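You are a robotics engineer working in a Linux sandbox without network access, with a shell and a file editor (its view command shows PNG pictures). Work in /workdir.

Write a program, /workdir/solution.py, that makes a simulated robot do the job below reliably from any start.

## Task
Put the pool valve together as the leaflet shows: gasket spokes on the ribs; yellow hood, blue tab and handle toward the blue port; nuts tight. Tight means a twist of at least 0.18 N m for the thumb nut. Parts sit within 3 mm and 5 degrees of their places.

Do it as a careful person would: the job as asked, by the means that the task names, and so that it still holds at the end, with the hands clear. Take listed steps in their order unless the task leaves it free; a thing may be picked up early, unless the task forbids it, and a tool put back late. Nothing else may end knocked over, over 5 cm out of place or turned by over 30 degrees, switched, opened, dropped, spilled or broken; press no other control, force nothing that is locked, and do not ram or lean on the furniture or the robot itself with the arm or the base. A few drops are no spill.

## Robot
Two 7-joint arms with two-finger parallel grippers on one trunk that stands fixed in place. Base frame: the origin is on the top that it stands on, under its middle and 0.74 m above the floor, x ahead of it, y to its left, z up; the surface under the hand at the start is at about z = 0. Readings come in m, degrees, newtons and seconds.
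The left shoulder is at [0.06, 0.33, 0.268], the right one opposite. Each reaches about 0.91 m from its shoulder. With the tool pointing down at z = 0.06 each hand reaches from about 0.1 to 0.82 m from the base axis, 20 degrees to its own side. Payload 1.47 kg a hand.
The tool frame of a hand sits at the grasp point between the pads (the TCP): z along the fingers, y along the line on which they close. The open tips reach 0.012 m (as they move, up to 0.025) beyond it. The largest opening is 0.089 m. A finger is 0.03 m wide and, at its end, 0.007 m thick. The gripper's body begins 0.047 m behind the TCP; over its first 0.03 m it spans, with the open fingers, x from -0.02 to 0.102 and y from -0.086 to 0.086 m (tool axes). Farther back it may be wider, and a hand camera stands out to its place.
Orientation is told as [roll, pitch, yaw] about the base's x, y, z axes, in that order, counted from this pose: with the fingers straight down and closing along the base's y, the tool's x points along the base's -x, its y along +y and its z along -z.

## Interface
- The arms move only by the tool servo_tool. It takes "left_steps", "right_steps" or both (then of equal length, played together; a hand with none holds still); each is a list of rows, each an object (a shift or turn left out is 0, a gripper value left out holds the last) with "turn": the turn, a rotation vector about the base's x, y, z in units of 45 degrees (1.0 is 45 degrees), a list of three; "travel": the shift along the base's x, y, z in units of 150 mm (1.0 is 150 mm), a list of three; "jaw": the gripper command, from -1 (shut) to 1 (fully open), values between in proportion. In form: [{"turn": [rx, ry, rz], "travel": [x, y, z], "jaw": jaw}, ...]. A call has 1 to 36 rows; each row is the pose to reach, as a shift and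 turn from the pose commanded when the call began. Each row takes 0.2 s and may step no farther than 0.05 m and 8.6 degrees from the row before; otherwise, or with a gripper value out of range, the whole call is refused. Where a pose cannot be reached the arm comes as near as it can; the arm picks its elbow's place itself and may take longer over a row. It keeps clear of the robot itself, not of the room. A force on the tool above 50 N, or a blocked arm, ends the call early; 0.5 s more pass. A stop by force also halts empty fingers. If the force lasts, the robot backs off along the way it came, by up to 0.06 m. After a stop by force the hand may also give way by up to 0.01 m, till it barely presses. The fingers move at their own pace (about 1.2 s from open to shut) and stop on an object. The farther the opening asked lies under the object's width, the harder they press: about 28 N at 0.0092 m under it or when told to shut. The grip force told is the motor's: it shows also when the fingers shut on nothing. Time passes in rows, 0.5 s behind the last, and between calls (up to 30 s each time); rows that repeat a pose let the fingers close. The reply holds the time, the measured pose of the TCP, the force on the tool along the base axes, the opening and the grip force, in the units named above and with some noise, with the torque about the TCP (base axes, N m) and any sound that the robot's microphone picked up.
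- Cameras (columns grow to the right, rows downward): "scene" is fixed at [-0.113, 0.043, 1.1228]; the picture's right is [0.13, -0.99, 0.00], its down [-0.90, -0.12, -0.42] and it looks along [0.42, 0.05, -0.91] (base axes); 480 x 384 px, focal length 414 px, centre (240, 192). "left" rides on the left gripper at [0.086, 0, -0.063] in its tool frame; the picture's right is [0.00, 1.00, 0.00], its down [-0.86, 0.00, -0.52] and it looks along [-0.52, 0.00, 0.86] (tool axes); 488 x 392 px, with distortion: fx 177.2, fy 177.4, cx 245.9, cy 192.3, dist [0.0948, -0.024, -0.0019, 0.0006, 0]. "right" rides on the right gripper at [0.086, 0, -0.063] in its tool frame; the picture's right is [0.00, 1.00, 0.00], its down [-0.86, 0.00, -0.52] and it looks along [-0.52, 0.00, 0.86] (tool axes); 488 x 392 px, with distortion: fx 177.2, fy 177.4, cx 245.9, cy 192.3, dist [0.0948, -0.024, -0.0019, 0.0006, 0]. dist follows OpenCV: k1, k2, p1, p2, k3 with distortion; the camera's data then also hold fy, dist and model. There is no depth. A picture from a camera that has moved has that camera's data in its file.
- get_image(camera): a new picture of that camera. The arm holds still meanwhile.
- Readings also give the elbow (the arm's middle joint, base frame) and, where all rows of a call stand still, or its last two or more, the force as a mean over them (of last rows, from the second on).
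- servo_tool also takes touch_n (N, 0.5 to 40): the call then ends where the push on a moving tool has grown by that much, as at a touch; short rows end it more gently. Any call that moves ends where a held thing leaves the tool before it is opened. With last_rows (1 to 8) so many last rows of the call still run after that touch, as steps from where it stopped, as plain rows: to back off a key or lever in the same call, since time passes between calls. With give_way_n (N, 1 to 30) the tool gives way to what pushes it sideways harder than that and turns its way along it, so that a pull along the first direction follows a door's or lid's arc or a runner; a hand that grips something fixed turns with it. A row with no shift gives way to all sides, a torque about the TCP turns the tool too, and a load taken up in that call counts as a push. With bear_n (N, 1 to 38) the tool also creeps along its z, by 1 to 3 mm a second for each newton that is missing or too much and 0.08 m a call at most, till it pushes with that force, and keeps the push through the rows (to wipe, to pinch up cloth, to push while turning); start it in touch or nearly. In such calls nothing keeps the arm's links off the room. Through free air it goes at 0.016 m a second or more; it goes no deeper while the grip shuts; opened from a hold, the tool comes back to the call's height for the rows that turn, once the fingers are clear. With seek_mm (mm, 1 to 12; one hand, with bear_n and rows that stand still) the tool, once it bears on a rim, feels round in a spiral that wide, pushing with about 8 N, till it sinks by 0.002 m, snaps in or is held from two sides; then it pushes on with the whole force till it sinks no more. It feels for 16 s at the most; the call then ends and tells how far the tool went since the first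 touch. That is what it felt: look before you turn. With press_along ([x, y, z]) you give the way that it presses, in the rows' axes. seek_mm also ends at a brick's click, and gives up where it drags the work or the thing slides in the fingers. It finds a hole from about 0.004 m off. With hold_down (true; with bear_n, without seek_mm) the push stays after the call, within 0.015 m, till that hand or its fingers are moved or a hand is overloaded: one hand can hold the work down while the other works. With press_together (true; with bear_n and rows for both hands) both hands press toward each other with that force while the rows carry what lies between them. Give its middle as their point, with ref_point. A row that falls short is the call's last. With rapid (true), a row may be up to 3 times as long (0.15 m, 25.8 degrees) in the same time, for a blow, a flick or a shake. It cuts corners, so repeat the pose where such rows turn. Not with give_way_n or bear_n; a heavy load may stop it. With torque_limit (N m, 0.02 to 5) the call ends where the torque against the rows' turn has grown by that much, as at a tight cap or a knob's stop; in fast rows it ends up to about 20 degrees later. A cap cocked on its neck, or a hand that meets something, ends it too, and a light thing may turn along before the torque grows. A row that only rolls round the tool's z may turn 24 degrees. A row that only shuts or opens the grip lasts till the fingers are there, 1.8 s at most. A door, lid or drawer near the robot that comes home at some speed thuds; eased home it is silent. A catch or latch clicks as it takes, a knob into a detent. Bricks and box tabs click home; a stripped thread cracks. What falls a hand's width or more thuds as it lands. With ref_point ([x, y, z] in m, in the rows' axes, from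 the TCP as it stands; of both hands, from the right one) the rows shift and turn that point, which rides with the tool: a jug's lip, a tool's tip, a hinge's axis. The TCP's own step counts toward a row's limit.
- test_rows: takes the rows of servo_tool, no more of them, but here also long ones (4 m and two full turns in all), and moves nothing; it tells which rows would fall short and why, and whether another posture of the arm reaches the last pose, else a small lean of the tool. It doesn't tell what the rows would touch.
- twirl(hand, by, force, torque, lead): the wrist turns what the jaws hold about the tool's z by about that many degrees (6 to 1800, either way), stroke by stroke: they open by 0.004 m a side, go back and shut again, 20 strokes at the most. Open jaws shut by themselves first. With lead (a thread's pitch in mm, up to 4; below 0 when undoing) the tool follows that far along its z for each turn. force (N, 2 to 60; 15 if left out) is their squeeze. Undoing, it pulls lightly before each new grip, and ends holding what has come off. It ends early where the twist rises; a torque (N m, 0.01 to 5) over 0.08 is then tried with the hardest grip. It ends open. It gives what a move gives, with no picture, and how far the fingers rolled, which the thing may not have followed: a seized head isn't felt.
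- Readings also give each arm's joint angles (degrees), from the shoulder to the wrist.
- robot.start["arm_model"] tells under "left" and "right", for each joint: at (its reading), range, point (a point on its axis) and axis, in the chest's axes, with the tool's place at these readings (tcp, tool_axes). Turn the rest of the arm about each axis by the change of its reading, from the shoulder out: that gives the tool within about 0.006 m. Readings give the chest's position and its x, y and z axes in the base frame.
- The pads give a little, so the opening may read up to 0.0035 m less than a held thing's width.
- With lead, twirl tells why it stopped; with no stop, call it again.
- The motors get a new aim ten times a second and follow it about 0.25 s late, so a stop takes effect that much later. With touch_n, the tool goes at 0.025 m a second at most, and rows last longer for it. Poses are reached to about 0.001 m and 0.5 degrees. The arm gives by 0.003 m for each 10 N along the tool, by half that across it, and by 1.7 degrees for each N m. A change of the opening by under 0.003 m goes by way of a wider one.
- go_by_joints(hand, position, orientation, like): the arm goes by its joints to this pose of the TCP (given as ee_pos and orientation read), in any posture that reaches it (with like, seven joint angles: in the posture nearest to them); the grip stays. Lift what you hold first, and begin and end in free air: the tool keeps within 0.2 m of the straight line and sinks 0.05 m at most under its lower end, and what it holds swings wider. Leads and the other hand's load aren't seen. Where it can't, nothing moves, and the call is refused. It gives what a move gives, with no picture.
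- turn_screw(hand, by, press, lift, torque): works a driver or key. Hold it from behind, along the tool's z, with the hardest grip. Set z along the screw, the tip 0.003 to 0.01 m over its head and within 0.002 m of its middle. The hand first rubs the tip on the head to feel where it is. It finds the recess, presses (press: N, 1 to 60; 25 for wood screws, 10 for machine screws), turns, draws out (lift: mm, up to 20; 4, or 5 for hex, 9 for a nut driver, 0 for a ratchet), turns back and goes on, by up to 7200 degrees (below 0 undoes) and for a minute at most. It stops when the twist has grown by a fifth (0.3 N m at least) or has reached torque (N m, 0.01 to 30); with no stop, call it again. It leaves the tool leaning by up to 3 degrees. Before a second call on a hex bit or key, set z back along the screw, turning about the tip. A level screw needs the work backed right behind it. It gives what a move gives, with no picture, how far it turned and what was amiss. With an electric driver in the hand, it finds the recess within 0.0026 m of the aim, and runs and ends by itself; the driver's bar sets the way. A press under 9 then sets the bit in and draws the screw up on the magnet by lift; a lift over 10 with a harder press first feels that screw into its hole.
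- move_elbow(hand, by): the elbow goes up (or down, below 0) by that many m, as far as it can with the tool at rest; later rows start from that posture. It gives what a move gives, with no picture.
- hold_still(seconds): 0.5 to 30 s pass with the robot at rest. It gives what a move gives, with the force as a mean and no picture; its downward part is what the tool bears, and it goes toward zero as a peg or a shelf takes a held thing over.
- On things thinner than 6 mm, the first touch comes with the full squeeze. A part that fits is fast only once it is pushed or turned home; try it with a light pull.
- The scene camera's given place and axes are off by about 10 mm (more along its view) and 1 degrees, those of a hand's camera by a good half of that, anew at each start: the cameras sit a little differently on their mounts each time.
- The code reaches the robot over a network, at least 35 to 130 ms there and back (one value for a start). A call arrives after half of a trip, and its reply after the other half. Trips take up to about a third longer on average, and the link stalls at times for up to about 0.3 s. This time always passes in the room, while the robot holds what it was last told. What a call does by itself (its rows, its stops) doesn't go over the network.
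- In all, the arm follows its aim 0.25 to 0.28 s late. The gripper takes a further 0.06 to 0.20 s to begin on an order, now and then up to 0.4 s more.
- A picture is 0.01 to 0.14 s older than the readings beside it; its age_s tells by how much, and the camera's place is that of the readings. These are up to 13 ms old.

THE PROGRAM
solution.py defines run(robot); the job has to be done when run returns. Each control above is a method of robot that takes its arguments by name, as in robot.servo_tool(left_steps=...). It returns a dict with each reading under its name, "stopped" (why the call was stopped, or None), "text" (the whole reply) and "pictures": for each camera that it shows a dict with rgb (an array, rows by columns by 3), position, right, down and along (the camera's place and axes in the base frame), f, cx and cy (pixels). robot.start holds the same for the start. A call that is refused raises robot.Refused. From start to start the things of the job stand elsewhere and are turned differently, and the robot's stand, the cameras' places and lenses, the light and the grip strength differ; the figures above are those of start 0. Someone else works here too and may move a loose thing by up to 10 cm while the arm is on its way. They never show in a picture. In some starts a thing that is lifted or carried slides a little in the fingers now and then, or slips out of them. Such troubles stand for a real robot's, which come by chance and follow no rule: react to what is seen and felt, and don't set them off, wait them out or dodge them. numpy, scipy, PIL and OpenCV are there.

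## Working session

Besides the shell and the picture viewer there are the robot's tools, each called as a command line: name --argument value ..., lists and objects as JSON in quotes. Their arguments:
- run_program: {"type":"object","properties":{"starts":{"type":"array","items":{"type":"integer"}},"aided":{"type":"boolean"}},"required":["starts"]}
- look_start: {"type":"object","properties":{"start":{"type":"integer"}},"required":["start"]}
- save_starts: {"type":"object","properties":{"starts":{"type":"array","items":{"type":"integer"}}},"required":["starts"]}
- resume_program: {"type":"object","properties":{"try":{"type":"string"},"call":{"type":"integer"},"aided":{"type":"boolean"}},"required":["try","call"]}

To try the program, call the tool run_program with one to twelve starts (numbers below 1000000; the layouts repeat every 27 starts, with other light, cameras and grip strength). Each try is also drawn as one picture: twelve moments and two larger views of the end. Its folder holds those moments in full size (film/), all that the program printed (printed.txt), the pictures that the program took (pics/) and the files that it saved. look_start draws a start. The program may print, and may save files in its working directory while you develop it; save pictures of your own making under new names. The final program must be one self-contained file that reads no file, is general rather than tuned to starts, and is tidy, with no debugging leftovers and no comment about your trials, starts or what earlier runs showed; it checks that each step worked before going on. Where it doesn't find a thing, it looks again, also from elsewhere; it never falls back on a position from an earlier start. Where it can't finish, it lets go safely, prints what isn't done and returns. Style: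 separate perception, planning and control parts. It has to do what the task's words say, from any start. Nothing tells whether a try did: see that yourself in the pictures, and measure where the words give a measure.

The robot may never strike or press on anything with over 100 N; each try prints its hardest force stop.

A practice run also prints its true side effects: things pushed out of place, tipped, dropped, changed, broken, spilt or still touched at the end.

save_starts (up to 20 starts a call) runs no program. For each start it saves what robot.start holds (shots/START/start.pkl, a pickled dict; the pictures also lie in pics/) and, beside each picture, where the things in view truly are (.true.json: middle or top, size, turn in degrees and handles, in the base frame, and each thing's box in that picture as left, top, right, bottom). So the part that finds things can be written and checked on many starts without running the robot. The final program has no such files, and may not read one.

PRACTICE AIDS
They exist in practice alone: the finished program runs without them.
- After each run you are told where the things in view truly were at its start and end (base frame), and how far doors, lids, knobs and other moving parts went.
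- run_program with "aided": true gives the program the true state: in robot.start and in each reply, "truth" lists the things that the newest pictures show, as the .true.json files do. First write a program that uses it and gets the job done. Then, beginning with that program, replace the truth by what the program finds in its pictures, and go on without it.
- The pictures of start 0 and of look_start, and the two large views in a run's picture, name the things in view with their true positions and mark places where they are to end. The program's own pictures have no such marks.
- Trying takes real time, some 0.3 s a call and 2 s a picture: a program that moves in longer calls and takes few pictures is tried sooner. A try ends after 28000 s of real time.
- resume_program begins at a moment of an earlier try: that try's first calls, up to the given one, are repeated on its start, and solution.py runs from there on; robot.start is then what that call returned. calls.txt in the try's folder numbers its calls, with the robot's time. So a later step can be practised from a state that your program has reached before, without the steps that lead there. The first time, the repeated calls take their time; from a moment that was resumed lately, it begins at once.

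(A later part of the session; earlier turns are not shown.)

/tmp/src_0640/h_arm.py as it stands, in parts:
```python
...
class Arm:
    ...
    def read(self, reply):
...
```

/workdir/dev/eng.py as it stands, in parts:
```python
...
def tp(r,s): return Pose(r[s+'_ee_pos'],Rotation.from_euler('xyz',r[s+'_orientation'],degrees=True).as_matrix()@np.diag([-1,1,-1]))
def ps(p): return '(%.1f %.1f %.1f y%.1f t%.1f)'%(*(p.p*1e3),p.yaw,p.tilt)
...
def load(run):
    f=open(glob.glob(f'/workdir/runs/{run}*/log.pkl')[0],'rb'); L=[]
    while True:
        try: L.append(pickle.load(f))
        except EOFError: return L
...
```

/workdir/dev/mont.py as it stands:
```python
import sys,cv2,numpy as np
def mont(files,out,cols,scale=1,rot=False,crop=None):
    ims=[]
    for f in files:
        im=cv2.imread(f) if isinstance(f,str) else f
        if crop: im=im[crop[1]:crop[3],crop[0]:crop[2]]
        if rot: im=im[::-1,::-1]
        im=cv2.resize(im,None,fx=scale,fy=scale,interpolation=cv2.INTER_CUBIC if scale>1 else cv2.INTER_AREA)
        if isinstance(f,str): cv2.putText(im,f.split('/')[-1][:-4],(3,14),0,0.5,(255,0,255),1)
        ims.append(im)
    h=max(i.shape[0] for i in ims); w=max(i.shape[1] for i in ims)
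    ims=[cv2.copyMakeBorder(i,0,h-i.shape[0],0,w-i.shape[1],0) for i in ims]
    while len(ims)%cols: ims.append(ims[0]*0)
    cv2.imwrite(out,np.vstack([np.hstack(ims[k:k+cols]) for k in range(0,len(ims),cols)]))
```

run_program --starts '[192,193,194,195,196,197,198,199,200,201,202,203]' --aided true

```text
start 192: the program ran to its end; ended at 1217 s after 709 calls; force stops 0; side effects: valve nut0 was dropped, not set down; valve nut1 was dropped, not set down; valve nut3 was dropped, not set down; valve handle was dropped, not set down; picture: runs/038_start192/film.png
truly, at the start (base frame, m): spoked gasket middle [0.462, 0.06, 0.004], turned -4.0 degrees; valve rotor middle [0.182, 0.127, 0.052], turned -38.0 degrees; thrust washer middle [0.518, 0.259, 0.003], turned 148.0 degrees; valve spring middle [0.218, -0.021, 0.012], turned 17.0 degrees; valve cover middle [0.305, -0.311, 0.021], turned -108.0 degrees; valve handle middle [0.484, -0.197, 0.03], turned -104.0 degrees; handle pin middle [0.543, -0.468, 0.018], turned -70.0 degrees; thumb nut middle [0.375, -0.584, 0.009], turned 127.0 degrees; thumb nut middle [0.356, -0.476, 0.009], turned -144.0 degrees; thumb nut middle [0.554, -0.57, 0.009], turned -164.0 degrees; thumb nut middle [0.601, -0.323, 0.009], turned -106.0 degrees; leaflet middle [0.661, -0.061, 0.133], turned -96.0 degrees; handle rest middle [0.495, -0.152, 0.017], turned -104.0 degrees; gasket rest middle [0.34, 0.11, 0.006], turned -90.0 degrees; pin holder middle [0.543, -0.468, 0.009], turned -70.0 degrees; rotor rest middle [0.231, 0.229, 0.011], turned -79.0 degrees
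truly, at the end (base frame, m): valve rotor middle [0.341, -0.1, 0.097], turned -91.0 degrees; valve cover middle [0.341, -0.108, 0.106], turned -90.0 degrees; valve handle middle [0.341, -0.146, 0.123], turned -90.0 degrees; handle pin middle [0.336, -0.1, 0.138], turned -91.0 degrees; thumb nut middle [0.393, -0.047, 0.108], turned -11.0 degrees; thumb nut middle [0.287, -0.047, 0.108], turned 104.0 degrees; thumb nut middle [0.287, -0.153, 0.107], turned -116.0 degrees; thumb nut middle [0.393, -0.153, 0.108], turned 53.0 degrees; handle rest middle [0.495, -0.152, 0.017], turned -104.0 degrees; gasket rest middle [0.34, 0.11, 0.006], turned -90.0 degrees; leaflet middle [0.661, -0.061, 0.133], turned -96.0 degrees; rotor rest middle [0.231, 0.229, 0.011], turned -79.0 degrees
Setback: let go on purpose.
Setback: let go on purpose.
Setback: the nut slipped out of the fingers.
Setback: the nut slipped out of the fingers.
Setback: let go on purpose.
Setback: let go on purpose.
Setback: let go on purpose.
Setback: the nut slipped out of the fingers.
Setback: let go on purpose.
Setback: let go on purpose.
Setback: let go on purpose.
The valve is assembled.
END clock 1217 real 1697

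start 193: the program ran to its end; ended at 1554 s after 818 calls; force stops 0; side effects: valve handle was dropped, not set down; valve nut1 was dropped, not set down; valve nut2 was dropped, not set down; valve nut3 was dropped, not set down; picture: runs/038_start193/film.png
truly, at the start (base frame, m): spoked gasket middle [0.524, 0.625, 0.004], turned -18.0 degrees; valve rotor middle [0.392, 0.405, 0.053], turned 172.0 degrees; thrust washer middle [0.399, 0.53, 0.003], turned -70.0 degrees; valve cover middle [0.185, -0.007, 0.021], turned -63.0 degrees; valve handle middle [0.472, 0.215, 0.013], turned 108.0 degrees; handle pin middle [0.37, -0.038, 0.018], turned -120.0 degrees; thumb nut middle [0.29, -0.267, 0.009], turned -41.0 degrees; thumb nut middle [0.144, -0.192, 0.009], turned 107.0 degrees; thumb nut middle [0.32, -0.188, 0.009], turned 40.0 degrees; thumb nut middle [0.248, -0.168, 0.009], turned 127.0 degrees; handle rest middle [0.43, 0.076, 0.017], turned -90.0 degrees; pin holder middle [0.37, -0.038, 0.009], turned -120.0 degrees; leaflet middle [0.606, 0.254, 0.133], turned -84.0 degrees; gasket rest middle [0.29, 0.46, 0.006], turned -90.0 degrees; rotor rest middle [0.29, 0.61, 0.011], turned -90.0 degrees
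truly, at the end (base frame, m): valve rotor middle [0.29, 0.25, 0.097], turned -90.0 degrees; valve cover middle [0.289, 0.242, 0.106], turned -90.0 degrees; valve handle middle [0.29, 0.204, 0.123], turned -90.0 degrees; handle pin middle [0.278, 0.192, 0.101], turned -159.0 degrees; thumb nut middle [0.237, 0.197, 0.108], turned -17.0 degrees; thumb nut middle [0.343, 0.303, 0.108], turned 96.0 degrees; thumb nut middle [0.237, 0.303, 0.108], turned 119.0 degrees; thumb nut middle [0.343, 0.197, 0.108], turned -52.0 degrees; gasket rest middle [0.291, 0.458, 0.006], turned -90.0 degrees; leaflet middle [0.606, 0.254, 0.133], turned -84.0 degrees; handle rest middle [0.432, 0.075, 0.017], turned -90.0 degrees; pin holder middle [0.371, -0.039, 0.009], turned -119.0 degrees
Setback: let go on purpose.
Setback: the washer slipped out of the fingers.
Setback: let go on purpose.
Setback: the fingers missed the spring.
Setback: let go on purpose.
Setback: let go on purpose.
Setback: let go on purpose.
Setback: the fingers missed the nut.
Setback: let go on purpose.
Setback: the nut did not go in.
Setback: let go on purpose.
Setback: the nut slipped out of the fingers.
Setback: let go on purpose.
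Setback: let go on purpose.
Setback: the pin slipped out of the fingers.
Stopped: the pin is nowhere to be seen. Not fitted: pin.
END clock 1554 real 2137

start 194: the program ran to its end; ended at 1886 s after 990 calls; force stops 0; side effects: valve nut3 was dropped, not set down; valve handle was dropped, not set down; valve nut0 was dropped, not set down; picture: runs/038_start194/film.png
truly, at the start (base frame, m): spoked gasket middle [0.388, 0.387, 0.007], turned -84.0 degrees; valve rotor middle [0.154, 0.617, 0.054], turned 177.0 degrees; thrust washer middle [0.332, 0.399, 0.003], turned 76.0 degrees; valve spring middle [0.429, 0.548, 0.012], turned 90.0 degrees; valve cover middle [0.22, -0.018, 0.021], turned -85.0 degrees; valve handle middle [0.387, 0.128, 0.013], turned 141.0 degrees; handle pin middle [0.452, -0.113, 0.018], turned -104.0 degrees; thumb nut middle [0.074, -0.229, 0.009], turned -8.0 degrees; thumb nut middle [0.223, -0.338, 0.009], turned 129.0 degrees; thumb nut middle [0.461, -0.176, 0.009], turned 97.0 degrees; thumb nut middle [0.06, -0.131, 0.009], turned -70.0 degrees; leaflet middle [0.578, 0.191, 0.133], turned -91.0 degrees; handle rest middle [0.38, 0.026, 0.017], turned -90.0 degrees; pin holder middle [0.452, -0.113, 0.009], turned -104.0 degrees; gasket rest middle [0.24, 0.41, 0.006], turned -90.0 degrees
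truly, at the end (base frame, m): valve rotor middle [0.241, 0.2, 0.097], turned -90.0 degrees; valve cover middle [0.241, 0.192, 0.106], turned -90.0 degrees; valve handle middle [0.241, 0.154, 0.123], turned -90.0 degrees; handle pin middle [0.236, 0.2, 0.138], turned -88.0 degrees; thumb nut middle [0.187, 0.253, 0.108], turned -116.0 degrees; thumb nut middle [0.187, 0.147, 0.108], turned 144.0 degrees; thumb nut middle [0.293, 0.253, 0.108], turned -8.0 degrees; thumb nut middle [0.293, 0.147, 0.108], turned 38.0 degrees; gasket rest middle [0.24, 0.41, 0.006], turned -90.0 degrees; handle rest middle [0.38, 0.026, 0.017], turned -90.0 degrees; leaflet middle [0.578, 0.191, 0.133], turned -91.0 degrees
Setback: let go on purpose.
Setback: let go on purpose.
Setback: the spring did not go in.
Setback: the spring did not go in.
Setback: the nut slipped out of the fingers.
Setback: let go on purpose.
Setback: let go on purpose.
Setback: let go on purpose.
Setback: the nut is not held as planned.
Setback: let go on purpose.
Setback: let go on purpose.
Setback: the handle slipped out of the fingers.
Setback: the fingers missed the pin.
Setback: the fingers missed the pin.
Setback: the fingers missed the pin.
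Setback: the fingers missed the pin.
Setback: the fingers missed the pin.
Setback: the fingers missed the pin.
Setback: let go on purpose.
The valve is assembled.
END clock 1886 real 2792

start 195: the program ran to its end; ended at 1320 s after 765 calls; force stops 0; side effects: valve nut1 was dropped, not set down; valve nut0 was dropped, not set down; picture: runs/038_start195/film.png
truly, at the start (base frame, m): spoked gasket middle [0.316, 0.308, 0.015], turned 35.0 degrees; valve rotor middle [0.531, 0.458, 0.052], turned -117.0 degrees; thrust washer middle [0.503, 0.318, 0.003], turned -159.0 degrees; valve spring middle [0.284, 0.555, 0.012], turned -94.0 degrees; valve cover middle [0.23, -0.099, 0.021], turned 78.0 degrees; valve handle middle [0.484, 0.099, 0.013], turned 96.0 degrees; handle pin middle [0.42, -0.188, 0.018], turned -109.0 degrees; thumb nut middle [0.517, -0.222, 0.009], turned 18.0 degrees; thumb nut middle [0.327, -0.306, 0.009], turned -105.0 degrees; thumb nut middle [0.26, -0.259, 0.009], turned 128.0 degrees; thumb nut middle [0.227, -0.379, 0.009], turned -140.0 degrees; pin holder middle [0.42, -0.188, 0.009], turned -109.0 degrees; gasket rest middle [0.289, 0.341, 0.006], turned -86.0 degrees; leaflet middle [0.667, 0.164, 0.133], turned -82.0 degrees; handle rest middle [0.48, -0.074, 0.017], turned -90.0 degrees; rotor rest middle [0.34, 0.46, 0.011], turned -90.0 degrees
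truly, at the end (base frame, m): valve rotor middle [0.341, 0.1, 0.097], turned -90.0 degrees; valve cover middle [0.34, 0.092, 0.106], turned -91.0 degrees; valve handle middle [0.342, 0.054, 0.123], turned -90.0 degrees; handle pin middle [0.336, 0.1, 0.138], turned 91.0 degrees; thumb nut middle [0.393, 0.153, 0.108], turned 128.0 degrees; thumb nut middle [0.287, 0.153, 0.108], turned 153.0 degrees; thumb nut middle [0.393, 0.047, 0.108], turned 78.0 degrees; thumb nut middle [0.287, 0.047, 0.108], turned -58.0 degrees; handle rest middle [0.476, -0.091, 0.017], turned -64.0 degrees; gasket rest middle [0.289, 0.341, 0.006], turned -86.0 degrees; leaflet middle [0.667, 0.164, 0.133], turned -82.0 degrees; pin holder middle [0.42, -0.188, 0.009], turned -109.0 degrees
Setback: the rotor did not go in.
Setback: let go on purpose.
Setback: let go on purpose.
Setback: let go on purpose.
Setback: let go on purpose.
Setback: the fingers missed the nut.
Setback: let go on purpose.
Setback: let go on purpose.
Setback: let go on purpose.
Setback: let go on purpose.
Setback: the handle did not go in.
Setback: let go on purpose.
The valve is assembled.
END clock 1320 real 1923

start 196: the program ran to its end; ended at 1632 s after 960 calls; force stops 0; side effects: valve nut2 was dropped, not set down; valve nut3 was dropped, not set down; valve nut1 was dropped, not set down; valve nut0 was dropped, not set down; picture: runs/038_start196/film.png
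truly, at the start (base frame, m): spoked gasket middle [0.433, 0.044, 0.011], turned -76.0 degrees; valve rotor middle [0.514, 0.31, 0.052], turned -52.0 degrees; thrust washer middle [0.099, 0.073, 0.003], turned 120.0 degrees; valve spring middle [0.463, -0.069, 0.012], turned -39.0 degrees; valve cover middle [0.275, -0.343, 0.021], turned 92.0 degrees; valve handle middle [0.193, 0.011, 0.013], turned -98.0 degrees; handle pin middle [0.466, -0.513, 0.018], turned -111.0 degrees; thumb nut middle [0.36, -0.478, 0.009], turned 23.0 degrees; thumb nut middle [0.172, -0.514, 0.009], turned 123.0 degrees; thumb nut middle [0.415, -0.61, 0.009], turned 57.0 degrees; thumb nut middle [0.576, -0.355, 0.009], turned -152.0 degrees; pin holder middle [0.466, -0.513, 0.009], turned -111.0 degrees; gasket rest middle [0.34, 0.11, 0.006], turned -90.0 degrees; leaflet middle [0.686, -0.101, 0.133], turned -90.0 degrees; handle rest middle [0.48, -0.274, 0.017], turned -90.0 degrees; rotor rest middle [0.34, 0.26, 0.011], turned -90.0 degrees
truly, at the end (base frame, m): valve rotor middle [0.341, -0.1, 0.097], turned -91.0 degrees; valve cover middle [0.341, -0.108, 0.106], turned -90.0 degrees; valve handle middle [0.341, -0.146, 0.123], turned -91.0 degrees; handle pin middle [0.336, -0.1, 0.138], turned -89.0 degrees; thumb nut middle [0.393, -0.153, 0.108], turned 170.0 degrees; thumb nut middle [0.363, -0.068, 0.102], turned 37.0 degrees; thumb nut middle [0.287, -0.047, 0.108], turned 133.0 degrees; thumb nut middle [0.287, -0.153, 0.108], turned -144.0 degrees; gasket rest middle [0.34, 0.11, 0.006], turned -90.0 degrees; handle rest middle [0.481, -0.284, 0.017], turned -84.0 degrees; leaflet middle [0.686, -0.101, 0.133], turned -90.0 degrees
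Setback: the washer is not where it was seen.
Setback: let go on purpose.
Setback: let go on purpose.
Setback: let go on purpose.
Setback: the fingers missed the nut.
Setback: let go on purpose.
Setback: let go on purpose.
Setback: let go on purpose.
Setback: let go on purpose.
Setback: the nut did not go in.
Setback: the nut did not go in.
Setback: the nut did not go in.
Setback: let go on purpose.
Setback: let go on purpose.
The valve is assembled.
END clock 1632 real 2327

start 197: the program ran to its end; ended at 1429 s after 711 calls; force stops 0; side effects: valve handle rest was pushed out of place; valve nut2 was dropped, not set down; valve nut3 was dropped, not set down; picture: runs/038_start197/film.png
truly, at the start (base frame, m): spoked gasket middle [0.346, 0.283, 0.016], turned 45.0 degrees; valve rotor middle [0.517, 0.468, 0.052], turned 72.0 degrees; thrust washer middle [0.236, 0.308, 0.003], turned 169.0 degrees; valve spring middle [0.475, 0.109, 0.012], turned -61.0 degrees; valve cover middle [0.337, -0.121, 0.021], turned 89.0 degrees; valve handle middle [0.52, -0.153, 0.013], turned 174.0 degrees; handle pin middle [0.485, -0.252, 0.018], turned -69.0 degrees; thumb nut middle [0.183, 0.131, 0.009], turned -76.0 degrees; thumb nut middle [0.562, -0.262, 0.009], turned -112.0 degrees; thumb nut middle [0.46, 0.03, 0.009], turned -96.0 degrees; handle rest middle [0.48, -0.074, 0.017], turned -90.0 degrees; pin holder middle [0.485, -0.252, 0.009], turned -69.0 degrees; gasket rest middle [0.385, 0.296, 0.006], turned -72.0 degrees; leaflet middle [0.681, 0.11, 0.133], turned -91.0 degrees
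truly, at the end (base frame, m): valve rotor middle [0.341, 0.1, 0.097], turned -90.0 degrees; valve cover middle [0.34, 0.092, 0.106], turned -90.0 degrees; valve handle middle [0.523, -0.156, 0.013], turned 177.0 degrees; handle pin middle [0.485, -0.252, 0.018], turned -69.0 degrees; thumb nut middle [0.393, 0.047, 0.108], turned -35.0 degrees; thumb nut middle [0.562, -0.262, 0.009], turned -112.0 degrees; thumb nut middle [0.474, -0.099, 0.009], turned -97.0 degrees; thumb nut middle [0.287, 0.153, 0.108], turned -38.0 degrees; handle rest middle [0.502, -0.069, 0.017], turned -59.0 degrees; pin holder middle [0.485, -0.252, 0.009], turned -69.0 degrees; leaflet middle [0.681, 0.11, 0.133], turned -91.0 degrees; gasket rest middle [0.385, 0.296, 0.006], turned -72.0 degrees
Setback: let go on purpose.
Setback: let go on purpose.
Setback: let go on purpose.
Setback: let go on purpose.
Setback: the fingers missed the nut.
Setback: the fingers missed the nut.
Setback: let go on purpose.
Setback: let go on purpose.
Setback: let go on purpose.
Setback: the fingers missed the nut.
Setback: the fingers missed the nut.
Setback: the fingers missed the nut.
Setback: the fingers missed the nut.
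Setback: the fingers missed the nut.
Setback: the nut is not where it was seen.
Stopped: step too long. Not fitted: nut, nut, handle, pin.
The right hand could not be taken clear: step too long.
END clock 1429 real 1939

start 198: the program ran to its end; ended at 1394 s after 770 calls; force stops 0; side effects: valve nut0 was dropped, not set down; valve nut2 was dropped, not set down; valve handle was dropped, not set down; valve nut3 was dropped, not set down; picture: runs/038_start198/film.png
truly, at the start (base frame, m): spoked gasket middle [0.444, 0.309, 0.004], turned 157.0 degrees; valve rotor middle [0.394, 0.497, 0.053], turned -162.0 degrees; thrust washer middle [0.441, 0.06, 0.003], turned -154.0 degrees; valve spring middle [0.45, 0.139, 0.012], turned -13.0 degrees; valve cover middle [0.223, -0.171, 0.021], turned 90.0 degrees; valve handle middle [0.43, -0.14, 0.03], turned -81.0 degrees; handle pin middle [0.386, -0.262, 0.018], turned -101.0 degrees; thumb nut middle [0.176, -0.036, 0.009], turned 77.0 degrees; thumb nut middle [0.267, -0.421, 0.009], turned 153.0 degrees; thumb nut middle [0.238, -0.002, 0.009], turned -79.0 degrees; thumb nut middle [0.464, -0.261, 0.009], turned -33.0 degrees; pin holder middle [0.386, -0.262, 0.009], turned -101.0 degrees; handle rest middle [0.423, -0.094, 0.017], turned -81.0 degrees; leaflet middle [0.635, 0.067, 0.133], turned -90.0 degrees
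truly, at the end (base frame, m): valve rotor middle [0.291, 0.1, 0.097], turned -90.0 degrees; valve cover middle [0.29, 0.092, 0.106], turned -91.0 degrees; valve handle middle [0.291, 0.054, 0.123], turned -90.0 degrees; handle pin middle [0.286, 0.1, 0.138], turned 92.0 degrees; thumb nut middle [0.237, 0.153, 0.108], turned -142.0 degrees; thumb nut middle [0.237, 0.047, 0.108], turned -119.0 degrees; thumb nut middle [0.343, 0.047, 0.108], turned -143.0 degrees; thumb nut middle [0.343, 0.153, 0.108], turned -87.0 degrees; gasket rest middle [0.29, 0.31, 0.006], turned -90.0 degrees; handle rest middle [0.425, -0.091, 0.017], turned -84.0 degrees; leaflet middle [0.636, 0.067, 0.133], turned -90.0 degrees
Setback: let go on purpose.
Setback: let go on purpose.
Setback: let go on purpose.
Setback: let go on purpose.
Setback: the nut did not go in.
Setback: let go on purpose.
Setback: let go on purpose.
Setback: let go on purpose.
Setback: the nut is not held as planned.
Setback: let go on purpose.
Setback: let go on purpose.
The valve is assembled.
END clock 1394 real 2022

start 199: the program ran to its end; ended at 1422 s after 830 calls; force stops 0; side effects: valve nut2 was dropped, not set down; valve nut0 was dropped, not set down; valve nut1 was dropped, not set down; picture: runs/038_start199/film.png
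truly, at the start (base frame, m): spoked gasket middle [0.428, 0.125, 0.004], turned -171.0 degrees; valve rotor middle [0.091, 0.195, 0.052], turned -105.0 degrees; thrust washer middle [0.48, 0.278, 0.003], turned -77.0 degrees; valve spring middle [0.185, 0.047, 0.012], turned -61.0 degrees; valve cover middle [0.253, -0.258, 0.021], turned 79.0 degrees; valve handle middle [0.453, -0.301, 0.013], turned 175.0 degrees; handle pin middle [0.421, -0.383, 0.018], turned -94.0 degrees; thumb nut middle [0.496, -0.377, 0.009], turned 47.0 degrees; thumb nut middle [0.337, -0.45, 0.009], turned -56.0 degrees; thumb nut middle [0.204, -0.471, 0.009], turned -152.0 degrees; thumb nut middle [0.434, -0.489, 0.009], turned -100.0 degrees; pin holder middle [0.421, -0.383, 0.009], turned -94.0 degrees; handle rest middle [0.43, -0.224, 0.017], turned -90.0 degrees; leaflet middle [0.639, -0.037, 0.133], turned -92.0 degrees; gasket rest middle [0.29, 0.16, 0.006], turned -90.0 degrees
truly, at the end (base frame, m): valve rotor middle [0.291, -0.05, 0.097], turned -90.0 degrees; valve cover middle [0.291, -0.058, 0.106], turned -90.0 degrees; valve handle middle [0.292, -0.095, 0.123], turned -90.0 degrees; handle pin middle [0.286, -0.049, 0.138], turned -90.0 degrees; thumb nut middle [0.343, 0.003, 0.108], turned -35.0 degrees; thumb nut middle [0.343, -0.103, 0.108], turned -39.0 degrees; thumb nut middle [0.237, 0.003, 0.108], turned -82.0 degrees; thumb nut middle [0.237, -0.103, 0.108], turned -12.0 degrees; gasket rest middle [0.29, 0.16, 0.006], turned -90.0 degrees; handle rest middle [0.43, -0.224, 0.017], turned -90.0 degrees; rotor rest middle [0.164, 0.214, 0.011], turned -73.0 degrees; leaflet middle [0.639, -0.037, 0.133], turned -92.0 degrees
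Setback: the left arm has no clear way.
Setback: the left arm has no clear way.
Setback: the rotor did not go in.
Setback: let go on purpose.
Setback: the fingers missed the washer.
Setback: let go on purpose.
Setback: let go on purpose.
Setback: let go on purpose.
Setback: let go on purpose.
Setback: let go on purpose.
Setback: let go on purpose.
Setback: the nut slipped out of the fingers.
Setback: the nut slipped out of the fingers.
Setback: let go on purpose.
Setback: the handle did not go in.
Setback: the fingers missed the pin.
Setback: let go on purpose.
Setback: the pin did not go in.
The valve is assembled.
END clock 1422 real 2072

start 200: the program ran to its end; ended at 1529 s after 816 calls; force stops 0; side effects: valve nut2 was dropped, not set down; valve nut3 was dropped, not set down; picture: runs/038_start200/film.png
truly, at the start (base frame, m): spoked gasket middle [0.395, -0.008, 0.01], turned -5.0 degrees; valve rotor middle [0.231, 0.211, 0.052], turned -49.0 degrees; thrust washer middle [0.427, -0.164, 0.003], turned 11.0 degrees; valve spring middle [0.182, -0.068, 0.012], turned 92.0 degrees; valve cover middle [0.074, -0.488, 0.021], turned 176.0 degrees; valve handle middle [0.45, -0.256, 0.022], turned -148.0 degrees; handle pin middle [0.392, -0.525, 0.018], turned -81.0 degrees; thumb nut middle [0.19, -0.362, 0.009], turned -84.0 degrees; thumb nut middle [0.107, -0.627, 0.009], turned 57.0 degrees; thumb nut middle [0.485, -0.39, 0.009], turned 161.0 degrees; thumb nut middle [0.299, -0.453, 0.009], turned 40.0 degrees; gasket rest middle [0.29, -0.04, 0.006], turned -90.0 degrees; rotor rest middle [0.165, 0.137, 0.011], turned -114.0 degrees
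truly, at the end (base frame, m): valve rotor middle [0.291, -0.25, 0.097], turned -90.0 degrees; valve cover middle [0.291, -0.258, 0.106], turned -90.0 degrees; valve handle middle [0.291, -0.295, 0.123], turned -90.0 degrees; handle pin middle [0.286, -0.25, 0.138], turned -91.0 degrees; thumb nut middle [0.343, -0.303, 0.108], turned -23.0 degrees; thumb nut middle [0.237, -0.303, 0.108], turned 148.0 degrees; thumb nut middle [0.343, -0.197, 0.108], turned -172.0 degrees; thumb nut middle [0.237, -0.197, 0.108], turned 8.0 degrees; gasket rest middle [0.29, -0.04, 0.006], turned -90.0 degrees; handle rest middle [0.43, -0.424, 0.017], turned -90.0 degrees; leaflet middle [0.634, -0.247, 0.133], turned -92.0 degrees; pin holder middle [0.392, -0.526, 0.009], turned -81.0 degrees
Setback: let go on purpose.
Setback: let go on purpose.
Setback: let go on purpose.
Setback: let go on purpose.
Setback: let go on purpose.
Setback: let go on purpose.
Setback: the fingers missed the nut.
Setback: let go on purpose.
Setback: the nut did not go in.
Setback: let go on purpose.
Setback: let go on purpose.
The valve is assembled.
END clock 1529 real 2220

start 201: the program ran to its end; ended at 1623 s after 891 calls; force stops 0; side effects: valve nut1 was dropped, not set down; valve nut3 was dropped, not set down; valve handle was dropped, not set down; picture: runs/038_start201/film.png
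truly, at the start (base frame, m): spoked gasket middle [0.493, 0.212, 0.004], turned -122.0 degrees; valve rotor middle [0.476, 0.406, 0.052], turned 142.0 degrees; thrust washer middle [0.201, 0.303, 0.003], turned -122.0 degrees; valve cover middle [0.243, -0.147, 0.021], turned 27.0 degrees; valve handle middle [0.541, -0.16, 0.013], turned 179.0 degrees; handle pin middle [0.492, -0.241, 0.018], turned -106.0 degrees; thumb nut middle [0.271, -0.414, 0.009], turned -31.0 degrees; thumb nut middle [0.374, -0.298, 0.009], turned 87.0 degrees; thumb nut middle [0.428, 0.039, 0.009], turned 96.0 degrees; thumb nut middle [0.274, -0.341, 0.009], turned 6.0 degrees; pin holder middle [0.492, -0.241, 0.009], turned -106.0 degrees; handle rest middle [0.48, -0.074, 0.017], turned -90.0 degrees; leaflet middle [0.694, 0.103, 0.133], turned -91.0 degrees; gasket rest middle [0.34, 0.31, 0.006], turned -90.0 degrees
truly, at the end (base frame, m): valve rotor middle [0.341, 0.1, 0.097], turned -90.0 degrees; valve cover middle [0.341, 0.092, 0.106], turned -90.0 degrees; valve handle middle [0.342, 0.054, 0.123], turned -90.0 degrees; handle pin middle [0.336, 0.1, 0.138], turned 90.0 degrees; thumb nut middle [0.287, 0.047, 0.108], turned 34.0 degrees; thumb nut middle [0.287, 0.153, 0.108], turned -66.0 degrees; thumb nut middle [0.393, 0.047, 0.108], turned -52.0 degrees; thumb nut middle [0.393, 0.153, 0.108], turned -97.0 degrees; gasket rest middle [0.34, 0.31, 0.006], turned -90.0 degrees; handle rest middle [0.502, -0.075, 0.017], turned -67.0 degrees; leaflet middle [0.694, 0.103, 0.133], turned -91.0 degrees
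Setback: let go on purpose.
Setback: let go on purpose.
Setback: let go on purpose.
Setback: let go on purpose.
Setback: let go on purpose.
Setback: let go on purpose.
Setback: let go on purpose.
Setback: the fingers missed the nut.
Setback: let go on purpose.
Setback: let go on purpose.
The valve is assembled.
END clock 1623 real 2288

start 202: the program ran to its end; ended at 1192 s after 677 calls; force stops 0; side effects: valve nut2 was dropped, not set down; valve nut3 was dropped, not set down; valve nut0 was dropped, not set down; valve handle was dropped, not set down; picture: runs/038_start202/film.png
truly, at the start (base frame, m): spoked gasket middle [0.289, 0.389, 0.013], turned -63.0 degrees; valve rotor middle [0.51, 0.52, 0.052], turned 1.0 degrees; thrust washer middle [0.535, 0.067, 0.003], turned 176.0 degrees; valve spring middle [0.445, 0.348, 0.012], turned 46.0 degrees; valve cover middle [0.193, -0.056, 0.021], turned -152.0 degrees; valve handle middle [0.382, -0.222, 0.013], turned -84.0 degrees; handle pin middle [0.531, -0.164, 0.018], turned -75.0 degrees; thumb nut middle [0.466, -0.263, 0.009], turned 7.0 degrees; thumb nut middle [0.407, -0.349, 0.009], turned -22.0 degrees; thumb nut middle [0.258, -0.257, 0.009], turned -80.0 degrees; thumb nut middle [0.308, -0.276, 0.009], turned 152.0 degrees; pin holder middle [0.531, -0.164, 0.009], turned -75.0 degrees; handle rest middle [0.48, 0.026, 0.017], turned -90.0 degrees; leaflet middle [0.679, 0.2, 0.133], turned -90.0 degrees; gasket rest middle [0.34, 0.41, 0.006], turned -90.0 degrees
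truly, at the end (base frame, m): valve rotor middle [0.341, 0.2, 0.097], turned -90.0 degrees; valve cover middle [0.341, 0.191, 0.106], turned -90.0 degrees; valve handle middle [0.342, 0.154, 0.123], turned -90.0 degrees; handle pin middle [0.336, 0.2, 0.138], turned 85.0 degrees; thumb nut middle [0.393, 0.147, 0.108], turned 173.0 degrees; thumb nut middle [0.287, 0.147, 0.108], turned 38.0 degrees; thumb nut middle [0.287, 0.253, 0.108], turned 48.0 degrees; thumb nut middle [0.393, 0.253, 0.108], turned 54.0 degrees; gasket rest middle [0.34, 0.41, 0.006], turned -90.0 degrees; handle rest middle [0.489, 0.068, 0.017], turned -71.0 degrees; leaflet middle [0.679, 0.2, 0.133], turned -90.0 degrees
Setback: the rotor did not go in.
Setback: let go on purpose.
Setback: let go on purpose.
Setback: let go on purpose.
Setback: let go on purpose.
Setback: let go on purpose.
Setback: the left arm did not get to its pose.
Setback: the left arm did not get to its pose.
Setback: let go on purpose.
Setback: let go on purpose.
Setback: let go on purpose.
Setback: let go on purpose.
The valve is assembled.
END clock 1192 real 1720

start 203: the program ran to its end; ended at 1406 s after 746 calls; force stops 0; side effects: valve nut2 was dropped, not set down; valve handle was dropped, not set down; valve nut3 was dropped, not set down; picture: runs/038_start203/film.png
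truly, at the start (base frame, m): spoked gasket middle [0.372, 0.414, 0.016], turned 161.0 degrees; valve rotor middle [0.544, 0.548, 0.052], turned 92.0 degrees; thrust washer middle [0.214, 0.267, 0.003], turned -146.0 degrees; valve spring middle [0.5, 0.381, 0.012], turned -162.0 degrees; valve cover middle [0.203, -0.023, 0.021], turned 105.0 degrees; valve handle middle [0.482, 0.171, 0.013], turned 62.0 degrees; handle pin middle [0.38, -0.11, 0.018], turned -103.0 degrees; thumb nut middle [0.457, -0.09, 0.009], turned 132.0 degrees; thumb nut middle [0.164, -0.261, 0.009], turned 77.0 degrees; thumb nut middle [0.191, -0.182, 0.009], turned -35.0 degrees; thumb nut middle [0.351, -0.263, 0.009], turned 30.0 degrees; pin holder middle [0.38, -0.11, 0.009], turned -103.0 degrees; handle rest middle [0.48, 0.026, 0.017], turned -90.0 degrees; gasket rest middle [0.34, 0.41, 0.006], turned -90.0 degrees; leaflet middle [0.683, 0.215, 0.133], turned -89.0 degrees; rotor rest middle [0.34, 0.56, 0.011], turned -90.0 degrees
truly, at the end (base frame, m): valve rotor middle [0.341, 0.2, 0.097], turned -91.0 degrees; valve cover middle [0.341, 0.192, 0.106], turned -90.0 degrees; valve handle middle [0.341, 0.155, 0.123], turned -91.0 degrees; handle pin middle [0.336, 0.2, 0.138], turned 89.0 degrees; thumb nut middle [0.393, 0.147, 0.108], turned -103.0 degrees; thumb nut middle [0.287, 0.147, 0.108], turned 119.0 degrees; thumb nut middle [0.287, 0.253, 0.108], turned -82.0 degrees; thumb nut middle [0.393, 0.253, 0.108], turned 97.0 degrees; gasket rest middle [0.34, 0.412, 0.006], turned -90.0 degrees; handle rest middle [0.481, 0.026, 0.017], turned -89.0 degrees; leaflet middle [0.683, 0.215, 0.133], turned -89.0 degrees
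Setback: the fingers missed the washer.
Setback: let go on purpose.
Setback: the fingers missed the washer.
Setback: let go on purpose.
Setback: the nut slipped out of the fingers.
Setback: let go on purpose.
Setback: let go on purpose.
Setback: let go on purpose.
Setback: the nut is not held as planned.
Setback: let go on purpose.
Setback: let go on purpose.
Setback: let go on purpose.
Setback: the fingers missed the pin.
The valve is assembled.
END clock 1406 real 1984
```

```bash
cd /workdir && cat > dev/t113.py <<'EOF'
exec(open('/workdir/dev/eng.py').read())
for run in sys.argv[1:]:
    L=load(run); last={}; 
    for i,(nm,kw,r) in enumerate(L):
        T=r.get('truth') or []; T=T.get('things',[]) if isinstance(T,dict) else T
        for t in T:
            if 'rest' in t['name'] or 'holder' in t['name']:
                c=np.array(t['centre']); p=last.get(t['name'])
                if p and (np.linalg.norm(c-p[0])>0.003 or abs(t['yaw']-p[1])>2):
                    print(run,t['name'],'calls',p[2],i,'clock %.0f-%.0f'%(p[3],r['clock']),p[0],p[1],'->',c,t['yaw'],t['size'])
                last[t['name']]=(c,t['yaw'],i,r['clock'])
EOF
OPENBLAS_NUM_THREADS=1 python3 dev/t113.py 038_start195 038_start196 038_start197 038_start198 038_start201 038_start202
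```

```text
Traceback (most recent call last):
  File "/workdir/dev/t113.py", line 11, in <module>
    last[t['name']]=(c,t['yaw'],i,r['clock'])
                                  ~^^^^^^^^^
KeyError: 'clock'
```

```bash
cd /workdir && sed -i "s/r\['clock'\]/CL[0]/g; s/^        T=r.get('truth') or/        CL=[r.get('clock',CL[0] if i else 0)]; T=r.get('truth') or/" dev/t113.py; OPENBLAS_NUM_THREADS=1 python3 dev/t113.py 038_start195 038_start196 038_start197 038_start198 038_start201 038_start202
```

```text
038_start195 handle rest calls 542 543 clock 957-958 [ 0.48 -0.08  0.02] -89.0 -> [ 0.48 -0.09  0.02] -64.0 [0.05, 0.044, 0.033]
038_start196 handle rest calls 339 340 clock 568-570 [ 0.48 -0.27  0.02] -90.0 -> [ 0.48 -0.28  0.02] -83.0 [0.05, 0.044, 0.033]
038_start197 handle rest calls 451 452 clock 870-871 [ 0.48 -0.07  0.02] -90.0 -> [ 0.5  -0.07  0.02] -59.0 [0.05, 0.044, 0.033]
038_start198 handle rest calls 635 636 clock 1182-1183 [ 0.42 -0.09  0.02] -81.0 -> [ 0.42 -0.09  0.02] -84.0 [0.05, 0.044, 0.033]
038_start201 handle rest calls 518 519 clock 939-940 [ 0.48 -0.07  0.02] -90.0 -> [ 0.5  -0.07  0.02] -67.0 [0.05, 0.044, 0.033]
038_start202 handle rest calls 569 570 clock 1010-1011 [0.48 0.03 0.02] -90.0 -> [0.49 0.07 0.02] -71.0 [0.05, 0.044, 0.033]
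```

```bash
cd /workdir && w(){ awk -v a=$2 -v b=$3 '$1+0>=a && $1+0<=b' runs/038_start$1/notes.txt | grep -v travel | cut -c1-190; echo; }; w 195 900 975; w 196 520 580; w 197 820 880; w 201 900 950; w 202 980 1020; cat > dev/t114.py <<'EOF'
exec(open('/workdir/dev/eng.py').read())
for run,c in zip(sys.argv[1::2],sys.argv[2::2]):
    L=load(run); c=int(c)
    for i in range(c-4,c+1):
        nm,kw,r=L[i]
        if 'left_ee_pos' in r:
            s='left' if 'left_steps' in kw else 'right'
            print(run,i,nm,{k:v for k,v in kw.items() if 'steps' not in k},r['clock'],ps(tp(r,s)),r[s+'_finger_gap'],r[s+'_contact_force'],str(r['stopped'])[:40])
EOF
python3 dev/t114.py 038_start195 543 038_start197 452 038_start201 519 038_start202 570
```

```text
 903.4   picture 511 left 
 904.5   picture 513 right 
 904.5   before nut (458.8 -120.6 126.8 y135.0 t77.5) | err [ 0.3  0.8 -0.4] true y144 t76
 904.5   regard nut (458.4 -121.3 126.9 y133.1 t76.6) 0.4497 | err [-0.2  0.2 -0.1] true y144 t76
 904.5    loose nut (458.4 -121.4 127.0 y132.9 t76.5) 0.4511 | err [-0.2  0.2 -0.1] true y144 t76
 904.5    final nut (458.4 -121.3 126.9 y133.1 t76.6) | err [-0.2  0.2 -0.1] true y144 t76
 909.4   settled [-0.0001  0.0001  0.0006] [-0.0285  0.0477 -0.0287] 
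 910.5   at grip [0.5607 0.3197 0.163 ] None 
 911.9   clasp nut 0.0252 0.0252 [-0.13  0.19  0.  ] 
 924.2   picture 523 right 
 924.2   before nut (286.8 152.5 138.6 y120.5 t0.0) | err [-0.2 -0.5  0.1] true y153 t0
 924.2   regard nut (286.8 152.7 138.3 y120.5 t1.1) 0.5044 | err [-0.1 -0.2 -0.2] true y153 t0
 924.2    loose nut (286.8 152.8 138.3 y120.5 t1.1) 0.5043 | err [-0.  -0.2 -0.2] true y153 t0
 924.2    final nut (286.5 152.5 138.2 y120.5 t1.1) | err [-0.4 -0.4 -0.3] true y153 t0
 925.8   settled [-0.0003 -0.0003 -0.0001] [-0.4516 -0.1866 -0.0133] 
 925.8   insert [-0.19 -0.59 13.47] [-0.4516 -0.1866 -0.0133] [ 0.2  0.5 -0.2] None 
 925.8   insert [-0.19 -0.59 13.47] [-0.4516 -0.1866 -0.0133] [ 0.2  0.5 -0.2] None 
 925.8   insert [-0.19 -0.59 13.47] [-0.4516 -0.1866 -0.0133] [ 0.2  0.5 -0.2] None 
 930.7    call 525 servo_tool stopped in row 22 (right hand): the force on the tool changed by as much as was asked; the commanded pose now lies on the row's line, as far along as the tool g
 930.7   insert [ 0.2784  0.1398 -0.9339] [-0.3833 -0.1295  0.0414] [-1.3  0.   0.2] stopped in row 22 (right hand): the force on the tool changed by as much as was asked; the commanded pose
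 932.8 STEP 7 nut after call 527 
 932.8 choose nut (477.4 -304.6 5.7 y162.6 t49.2) to_seat 2.03 right (483.5 -285.1 31.9 y72.6 t145.8) | err [0.3 1.6 0.3] true y142 t47
 938.1   picture 530 right 
 942.2   picture 533 right 
 942.2   track nut 0.7036 (475.4 -305.7 5.7 y153.6 t50.6) 2 | err [-0.7  0.1  0.1] true y142 t47
 949.6   settled [0.0003 0.0003 0.0002] [ 0.0565  0.3346 -0.1231] 
 950.7   at grip [-1.79  0.4  -0.76] None 
 952.0   clasp nut 0.0238 0.0252 [-0.19 -0.1  -0.14] 
 957.1 FAULT drop nut (472.7 -35.5 178.2 y154.4 t17.2) 0.1905 | err [ 80.2 -80.   78.4] true y78 t0
 958.2 SETBACK let go on purpose 
 962.3   picture 546 right 
 967.2   picture 549 right 
 967.2 find nut [ 0.4732 -0.033   0.1864] 0.724 (421.6 -95.7 13.5 y-45.6 t89.2) | err [2.5 1.3 1.6] true y135 t90
 967.2 choose nut (421.6 -95.7 13.5 y-45.6 t89.2) to_seat 5.139 left (401.2 -115.7 31.2 y44.4 t135.8) | err [2.5 1.3 1.6] true y135 t90

 522.7   picture 315 left 
 522.7   before cover (340.4 -100.3 180.7 y-90.1 t0.2) | err [ 0.3 -0.5 -0.1] true y-89 t0
 522.7   regard cover (340.2 -100.3 179.9 y-90.0 t0.3) 0.4579 | err [ 0.2 -0.4 -0.8] true y-89 t0
 522.7    loose cover (340.2 -100.3 179.9 y-90.0 t0.3) 0.4585 | err [ 0.2 -0.4 -0.8] true y-89 t0
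 522.7     spun cover (340.3 -100.3 179.9 y-90.1 t0.3) 0.4612 | err [ 0.1 -0.4 -0.8] true y-89 t0
 522.7    final cover (340.2 -100.3 179.9 y-90.0 t0.3) | err [ 0.2 -0.4 -0.8] true y-89 t0
 524.8   settled [ 0.0002 -0.0003  0.0007] [-0.0841 -0.1884 -0.1882] 
 524.8   insert [ 0.35 -0.36 71.7 ] [-0.0841 -0.1884 -0.1882] [ 0.2  0.1 -2.8] None 
 524.8   insert [ 0.35 -0.36 71.7 ] [-0.0841 -0.1884 -0.1882] [ 0.2  0.1 -2.8] None 
 524.8   insert [ 0.35 -0.36 71.7 ] [-0.0841 -0.1884 -0.1882] [ 0.2  0.1 -2.8] None 
 529.5    call 317 servo_tool stopped in row 21 (left hand): the force on the tool changed by as much as was asked; the commanded pose now lies on the row's line, as far along as the tool go
 529.5   insert [ 0.2  -0.42  8.31] [-0.019  -0.1125 -0.1889] [ 0.3  0.  -2.8] stopped in row 21 (left hand): the force on the tool changed by as much as was asked; the commanded pose now li
 530.6   picture 319 left 
 530.6   before cover (340.2 -100.3 93.5 y-90.5 t0.1) | err [-0.9 -0.4 -1.2] true y-90 t0
 530.6   regard cover (340.2 -100.3 93.3 y-90.4 t0.3) 0.4341 | err [-0.9 -0.5 -1.5] true y-90 t0
 530.6    loose cover (340.2 -100.3 93.3 y-90.5 t0.3) 0.44 | err [-0.9 -0.5 -1.5] true y-90 t0
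 530.6     spun cover (340.3 -100.3 93.3 y-90.5 t0.3) 0.4428 | err [-0.9 -0.5 -1.5] true y-90 t0
 530.6    final cover (340.2 -100.3 93.3 y-90.4 t0.3) | err [-0.9 -0.5 -1.5] true y-90 t0
 530.6   insert [ 0.19 -0.3   8.27] [ 0.1788 -0.2639 -0.0995] [ 0.2  -0.09 -2.73] None 
 530.6   insert [ 0.19 -0.3   8.27] [ 0.1788 -0.2639 -0.0995] [ 0.2  -0.09 -2.73] None 
 530.6   insert [ 0.19 -0.3   8.27] [ 0.1788 -0.2639 -0.0995] [ 0.2  -0.09 -2.73] None 
 537.4    call 320 servo_tool stopped in row 26 (left hand): the force on the tool changed by as much as was asked; the commanded pose now lies on the row's line, as far along as the tool go
 537.4   insert [ 0.0898 -0.5041 -0.9323] [ 0.1788 -0.2639 -0.0995] [ 0.2  0.1 -1.9] stopped in row 26 (left hand): the force on the tool changed by as much as was asked; the commanded pose 
 542.2   picture 325 left 
 542.2 INSPECT cover 0.9327 (340.4 -100.6 83.9 y-90.3 t0.4) [1.35 0.43] 1 | err [ 0.3  0.1 -1.9] true y-90 t0
 542.2 STEP 5 nut after call 325 
 542.2 choose nut (574.0 -355.7 0.1 y0.0 t0.7) to_seat 0.5279 right (574.3 -356.0 29.6 y-0.0 t179.3) | err [-1.9 -0.8 -0.4] true y-152 t0
 551.6   picture 329 right 
 556.1   picture 332 right 
 556.1   track nut 0.8524 (575.5 -355.0 -0.7 y8.0 t0.7) 2 | err [-0.4  0.1 -1.2] true y-152 t0
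 562.4   settled [-0.0001  0.0006  0.0001] [ 0.0897 -0.084  -0.0008] 
 563.4   at grip [-0.51   -0.2032  0.1285] None 
 564.8   clasp nut 0.024 0.0252 [ 0.07  0.07 -0.05] 
 568.4 FAULT drop nut (460.3 -197.2 136.6 y20.5 t0.4) 0.1583 | err [-115.6  157.8  136.1] true y-152 t0
 569.5 SETBACK let go on purpose 
 575.1   picture 345 right 
 580.0   picture 348 right 
 580.0 find nut [ 0.4604 -0.1972  0.1451] 0.5003 (456.2 -247.1 0.9 y-5.3 t2.3) | err [-0.5  1.8 -2.6] true y178 t66

 827.2   picture 434 right 
 831.2   picture 437 right 
 831.2   track nut 0.7024 (385.6 -288.6 12.2 y-92.1 t90.1) 2 | err [ 0.1 -0.3  0.2] true y89 t90
 831.2 choose nut (385.6 -288.6 12.6 y-92.1 t90.1) table 9.728 left (367.1 -288.0 33.7 y177.9 t151.9) | err [ 0.1 -0.3  0.6] true y89 t90
 852.4   picture 441 left 
 855.7   picture 444 left 
 855.7   track nut 0.7514 (385.4 -288.5 12.3 y-91.9 t91.1) 4 | err [-0.1 -0.3  0.1] true y89 t90
 861.6   settled [-0.0004  0.0003  0.0007] [ 0.1832  0.2348 -0.0823] 
 862.7   at grip [ 0.7333 -0.1955 -0.3644] None 
 864.1   clasp nut 0.0241 0.0252 [-0.11  0.02  0.12] 
 869.8 FAULT drop nut (445.7 -101.6 204.6 y-70.4 t68.9) 0.2304 | err [  45.4 -151.8   99.7] true y-35 t0
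 871.0 SETBACK let go on purpose 

 903.2    call 497 servo_tool stopped in row 17 (left hand): the force on the tool changed by as much as was asked; the commanded pose now lies on the row's line, as far along as the tool go
 903.2   insert [ 0.53 -0.58  4.65] [-0.0788  0.0255  0.1433] [-0.9  0.7  0.5] stopped in row 17 (left hand): the force on the tool changed by as much as was asked; the commanded pose now li
 904.3   picture 499 left 
 904.3   before nut (287.1 152.0 104.1 y90.6 t0.1) | err [ 0.1  0.  -0.4] true y-66 t0
 904.3   regard nut (287.3 152.0 104.2 y90.6 t0.2) 0.5432 | err [ 0.3  0.  -0.3] true y-66 t0
 904.3    loose nut (287.6 152.0 104.3 y90.5 t0.1) 0.5482 | err [ 0.6 -0.  -0.2] true y-66 t0
 904.3    final nut (287.1 152.1 104.1 y90.6 t0.2) | err [ 0.1  0.1 -0.4] true y-66 t0
 904.3   insert [ 0.53 -0.48  4.66] [0.1098 0.1191 0.1426] [0.09 0.21 0.32] None 
 904.3   insert [ 0.53 -0.48  4.66] [0.1098 0.1191 0.1426] [0.09 0.21 0.32] None 
 904.3   insert [ 0.53 -0.48  4.66] [0.1098 0.1191 0.1426] [0.09 0.21 0.32] None 
 911.5    call 500 servo_tool stopped in row 30 (left hand): the force on the tool changed by as much as was asked; the commanded pose now lies on the row's line, as far along as the tool go
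 911.5   insert [ 0.6301  0.6231 -0.4406] [0.1098 0.1191 0.1426] [ 0.5  0.6 -0.5] stopped in row 30 (left hand): the force on the tool changed by as much as was asked; the commanded pose now
 913.6 STEP 7 nut after call 502 
 913.6 choose nut (276.3 -341.3 0.7 y-0.0 t1.2) to_seat 1.63 left (280.0 -336.9 33.3 y50.0 t166.2) | err [ 2.2 -0.5  0.2] true y6 t0
 920.3   picture 505 left 
 923.7   picture 508 left 
 923.7   track nut 0.741 (274.7 -340.9 0.0 y11.5 t0.9) 2 | err [ 0.6 -0.  -0.5] true y6 t0
 931.6   settled [ 0.0001 -0.0003  0.0003] [-0.1091  0.0717  0.1974] 
 932.7   at grip [-0.21  0.35 -1.12] None 
 934.1   clasp nut 0.0258 0.0252 [-0.17  0.32  0.29] 
 939.3 FAULT drop nut (422.5 -84.1 178.2 y-40.7 t17.7) 0.2031 | err [  27.  -131.7   78.3] true y-52 t0
 940.5 SETBACK let go on purpose 
 949.1   picture 523 right 

 986.0   picture 555 left 
 986.0   before handle (459.5 -119.7 130.1 y24.8 t44.9) | err [-0.6  1.3 -0.7] true y25 t44
 986.0   regard handle (460.2 -121.2 128.7 y24.8 t43.8) 0.4578 | err [ 0.1 -0.3 -1.8] true y25 t44
 986.0    loose handle (460.2 -121.2 128.7 y24.8 t43.7) 0.4547 | err [ 0.1 -0.4 -1.8] true y25 t44
 986.0    final handle (460.2 -121.2 128.7 y24.8 t43.8) | err [ 0.1 -0.3 -1.8] true y25 t44
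 991.9   picture 558 left 
 993.0   picture 560 right 
 993.0   before handle (460.2 -121.2 128.7 y24.8 t43.8) | err [ 0.1 -0.3 -1.8] true y25 t44
 993.0   regard handle (460.6 -120.8 129.1 y25.4 t43.2) 0.4968 | err [ 0.3  0.4 -1.1] true y25 t44
 993.0    loose handle (460.6 -120.8 129.1 y25.4 t43.1) 0.5019 | err [ 0.3  0.4 -1.1] true y25 t44
 993.0    final handle (460.6 -120.8 129.1 y25.4 t43.2) | err [ 0.3  0.4 -1.1] true y25 t44
 998.5   settled [-0.0004  0.0002 -0.0004] [-0.142  -0.034   0.0401] 
 999.6   at grip [-0.1085  0.0882 -0.6718] None 
1001.0   clasp handle 0.0253 0.0252 [-0.1   0.46  0.85] 
1009.8 FAULT drop handle (453.7 -96.8 209.8 y43.1 t39.7) 0.3083 | err [-15.3  35.5  86.9] true y25 t44
1010.8 SETBACK let go on purpose 
1015.7   picture 573 right 

038_start195 539 servo_tool {} 952.0 (482.6 -287.3 30.8 y63.4 t144.4) 0.0238 [-0.4, -0.7, -0.2] None
038_start195 540 servo_tool {} 953.6 (484.9 -285.5 89.5 y63.4 t144.4) 0.0238 [-0.1, 0.1, -0.2] None
038_start195 541 servo_tool {} 956.2 (470.9 -32.5 189.7 y63.8 t171.1) 0.0238 [-0.1, 0.8, -1.2] None
038_start195 542 servo_tool {} 957.1 (471.5 -32.2 209.8 y64.0 t175.1) 0.0238 [0.2, 0.0, -0.5] None
038_start195 543 servo_tool {} 958.2 (471.5 -32.3 209.8 y64.0 t175.1) 0.0357 [0.1, -0.6, -0.3] None
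038_start197 448 servo_tool {} 864.1 (367.3 -288.0 33.3 y178.1 t150.8) 0.0241 [1.2, -0.1, 0.3] None
038_start197 449 servo_tool {} 866.5 (366.7 -287.5 90.7 y178.1 t150.8) 0.0241 [0.1, -0.5, 0.8] None
038_start197 450 servo_tool {} 869.0 (438.9 -109.6 210.8 y-161.0 t173.8) 0.0241 [0.3, 0.1, 0.5] None
038_start197 451 servo_tool {} 869.8 (438.8 -108.8 230.0 y-161.5 t168.2) 0.0241 [0.0, 0.2, 0.0] None
038_start197 452 servo_tool {} 871.0 (438.8 -109.1 230.3 y-161.5 t168.1) 0.0366 [0.4, -0.6, 0.4] None
038_start201 515 servo_tool {} 934.1 (278.1 -335.8 32.1 y49.8 t165.7) 0.0258 [-0.2, 1.3, 0.3] None
038_start201 516 servo_tool {} 935.6 (277.9 -335.7 90.2 y49.8 t165.7) 0.0258 [0.3, 0.3, -0.6] None
038_start201 517 servo_tool {} 938.3 (417.8 -85.9 191.0 y10.3 t171.9) 0.0258 [0.1, 0.0, -1.0] None
038_start201 518 servo_tool {} 939.3 (419.3 -85.4 210.6 y10.4 t177.2) 0.0258 [0.0, 0.7, -0.7] None
038_start201 519 servo_tool {} 940.5 (419.1 -85.5 210.6 y10.4 t177.3) 0.0381 [-0.2, 0.7, -0.7] None
038_start202 566 servo_tool {} 1002.2 (487.8 -102.7 150.8 y25.1 t134.9) 0.0411 [-0.3, 1.0, 0.3] None
038_start202 567 servo_tool {} 1003.8 (467.9 -58.1 200.2 y25.1 t134.9) 0.0411 [-0.4, -0.7, 0.2] None
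038_start202 568 servo_tool {} 1008.1 (396.9 386.5 557.9 y9.8 t175.1) 0.0411 [1.2, -0.4, -0.1] None
038_start202 569 servo_tool {} 1009.8 (460.2 -115.3 231.2 y-136.8 t140.2) 0.0253 [-0.3, 0.2, -0.3] None
038_start202 570 servo_tool {} 1010.8 (460.4 -115.5 231.3 y-136.9 t140.2) 0.0372 [0.4, 0.7, 0.7] None
```

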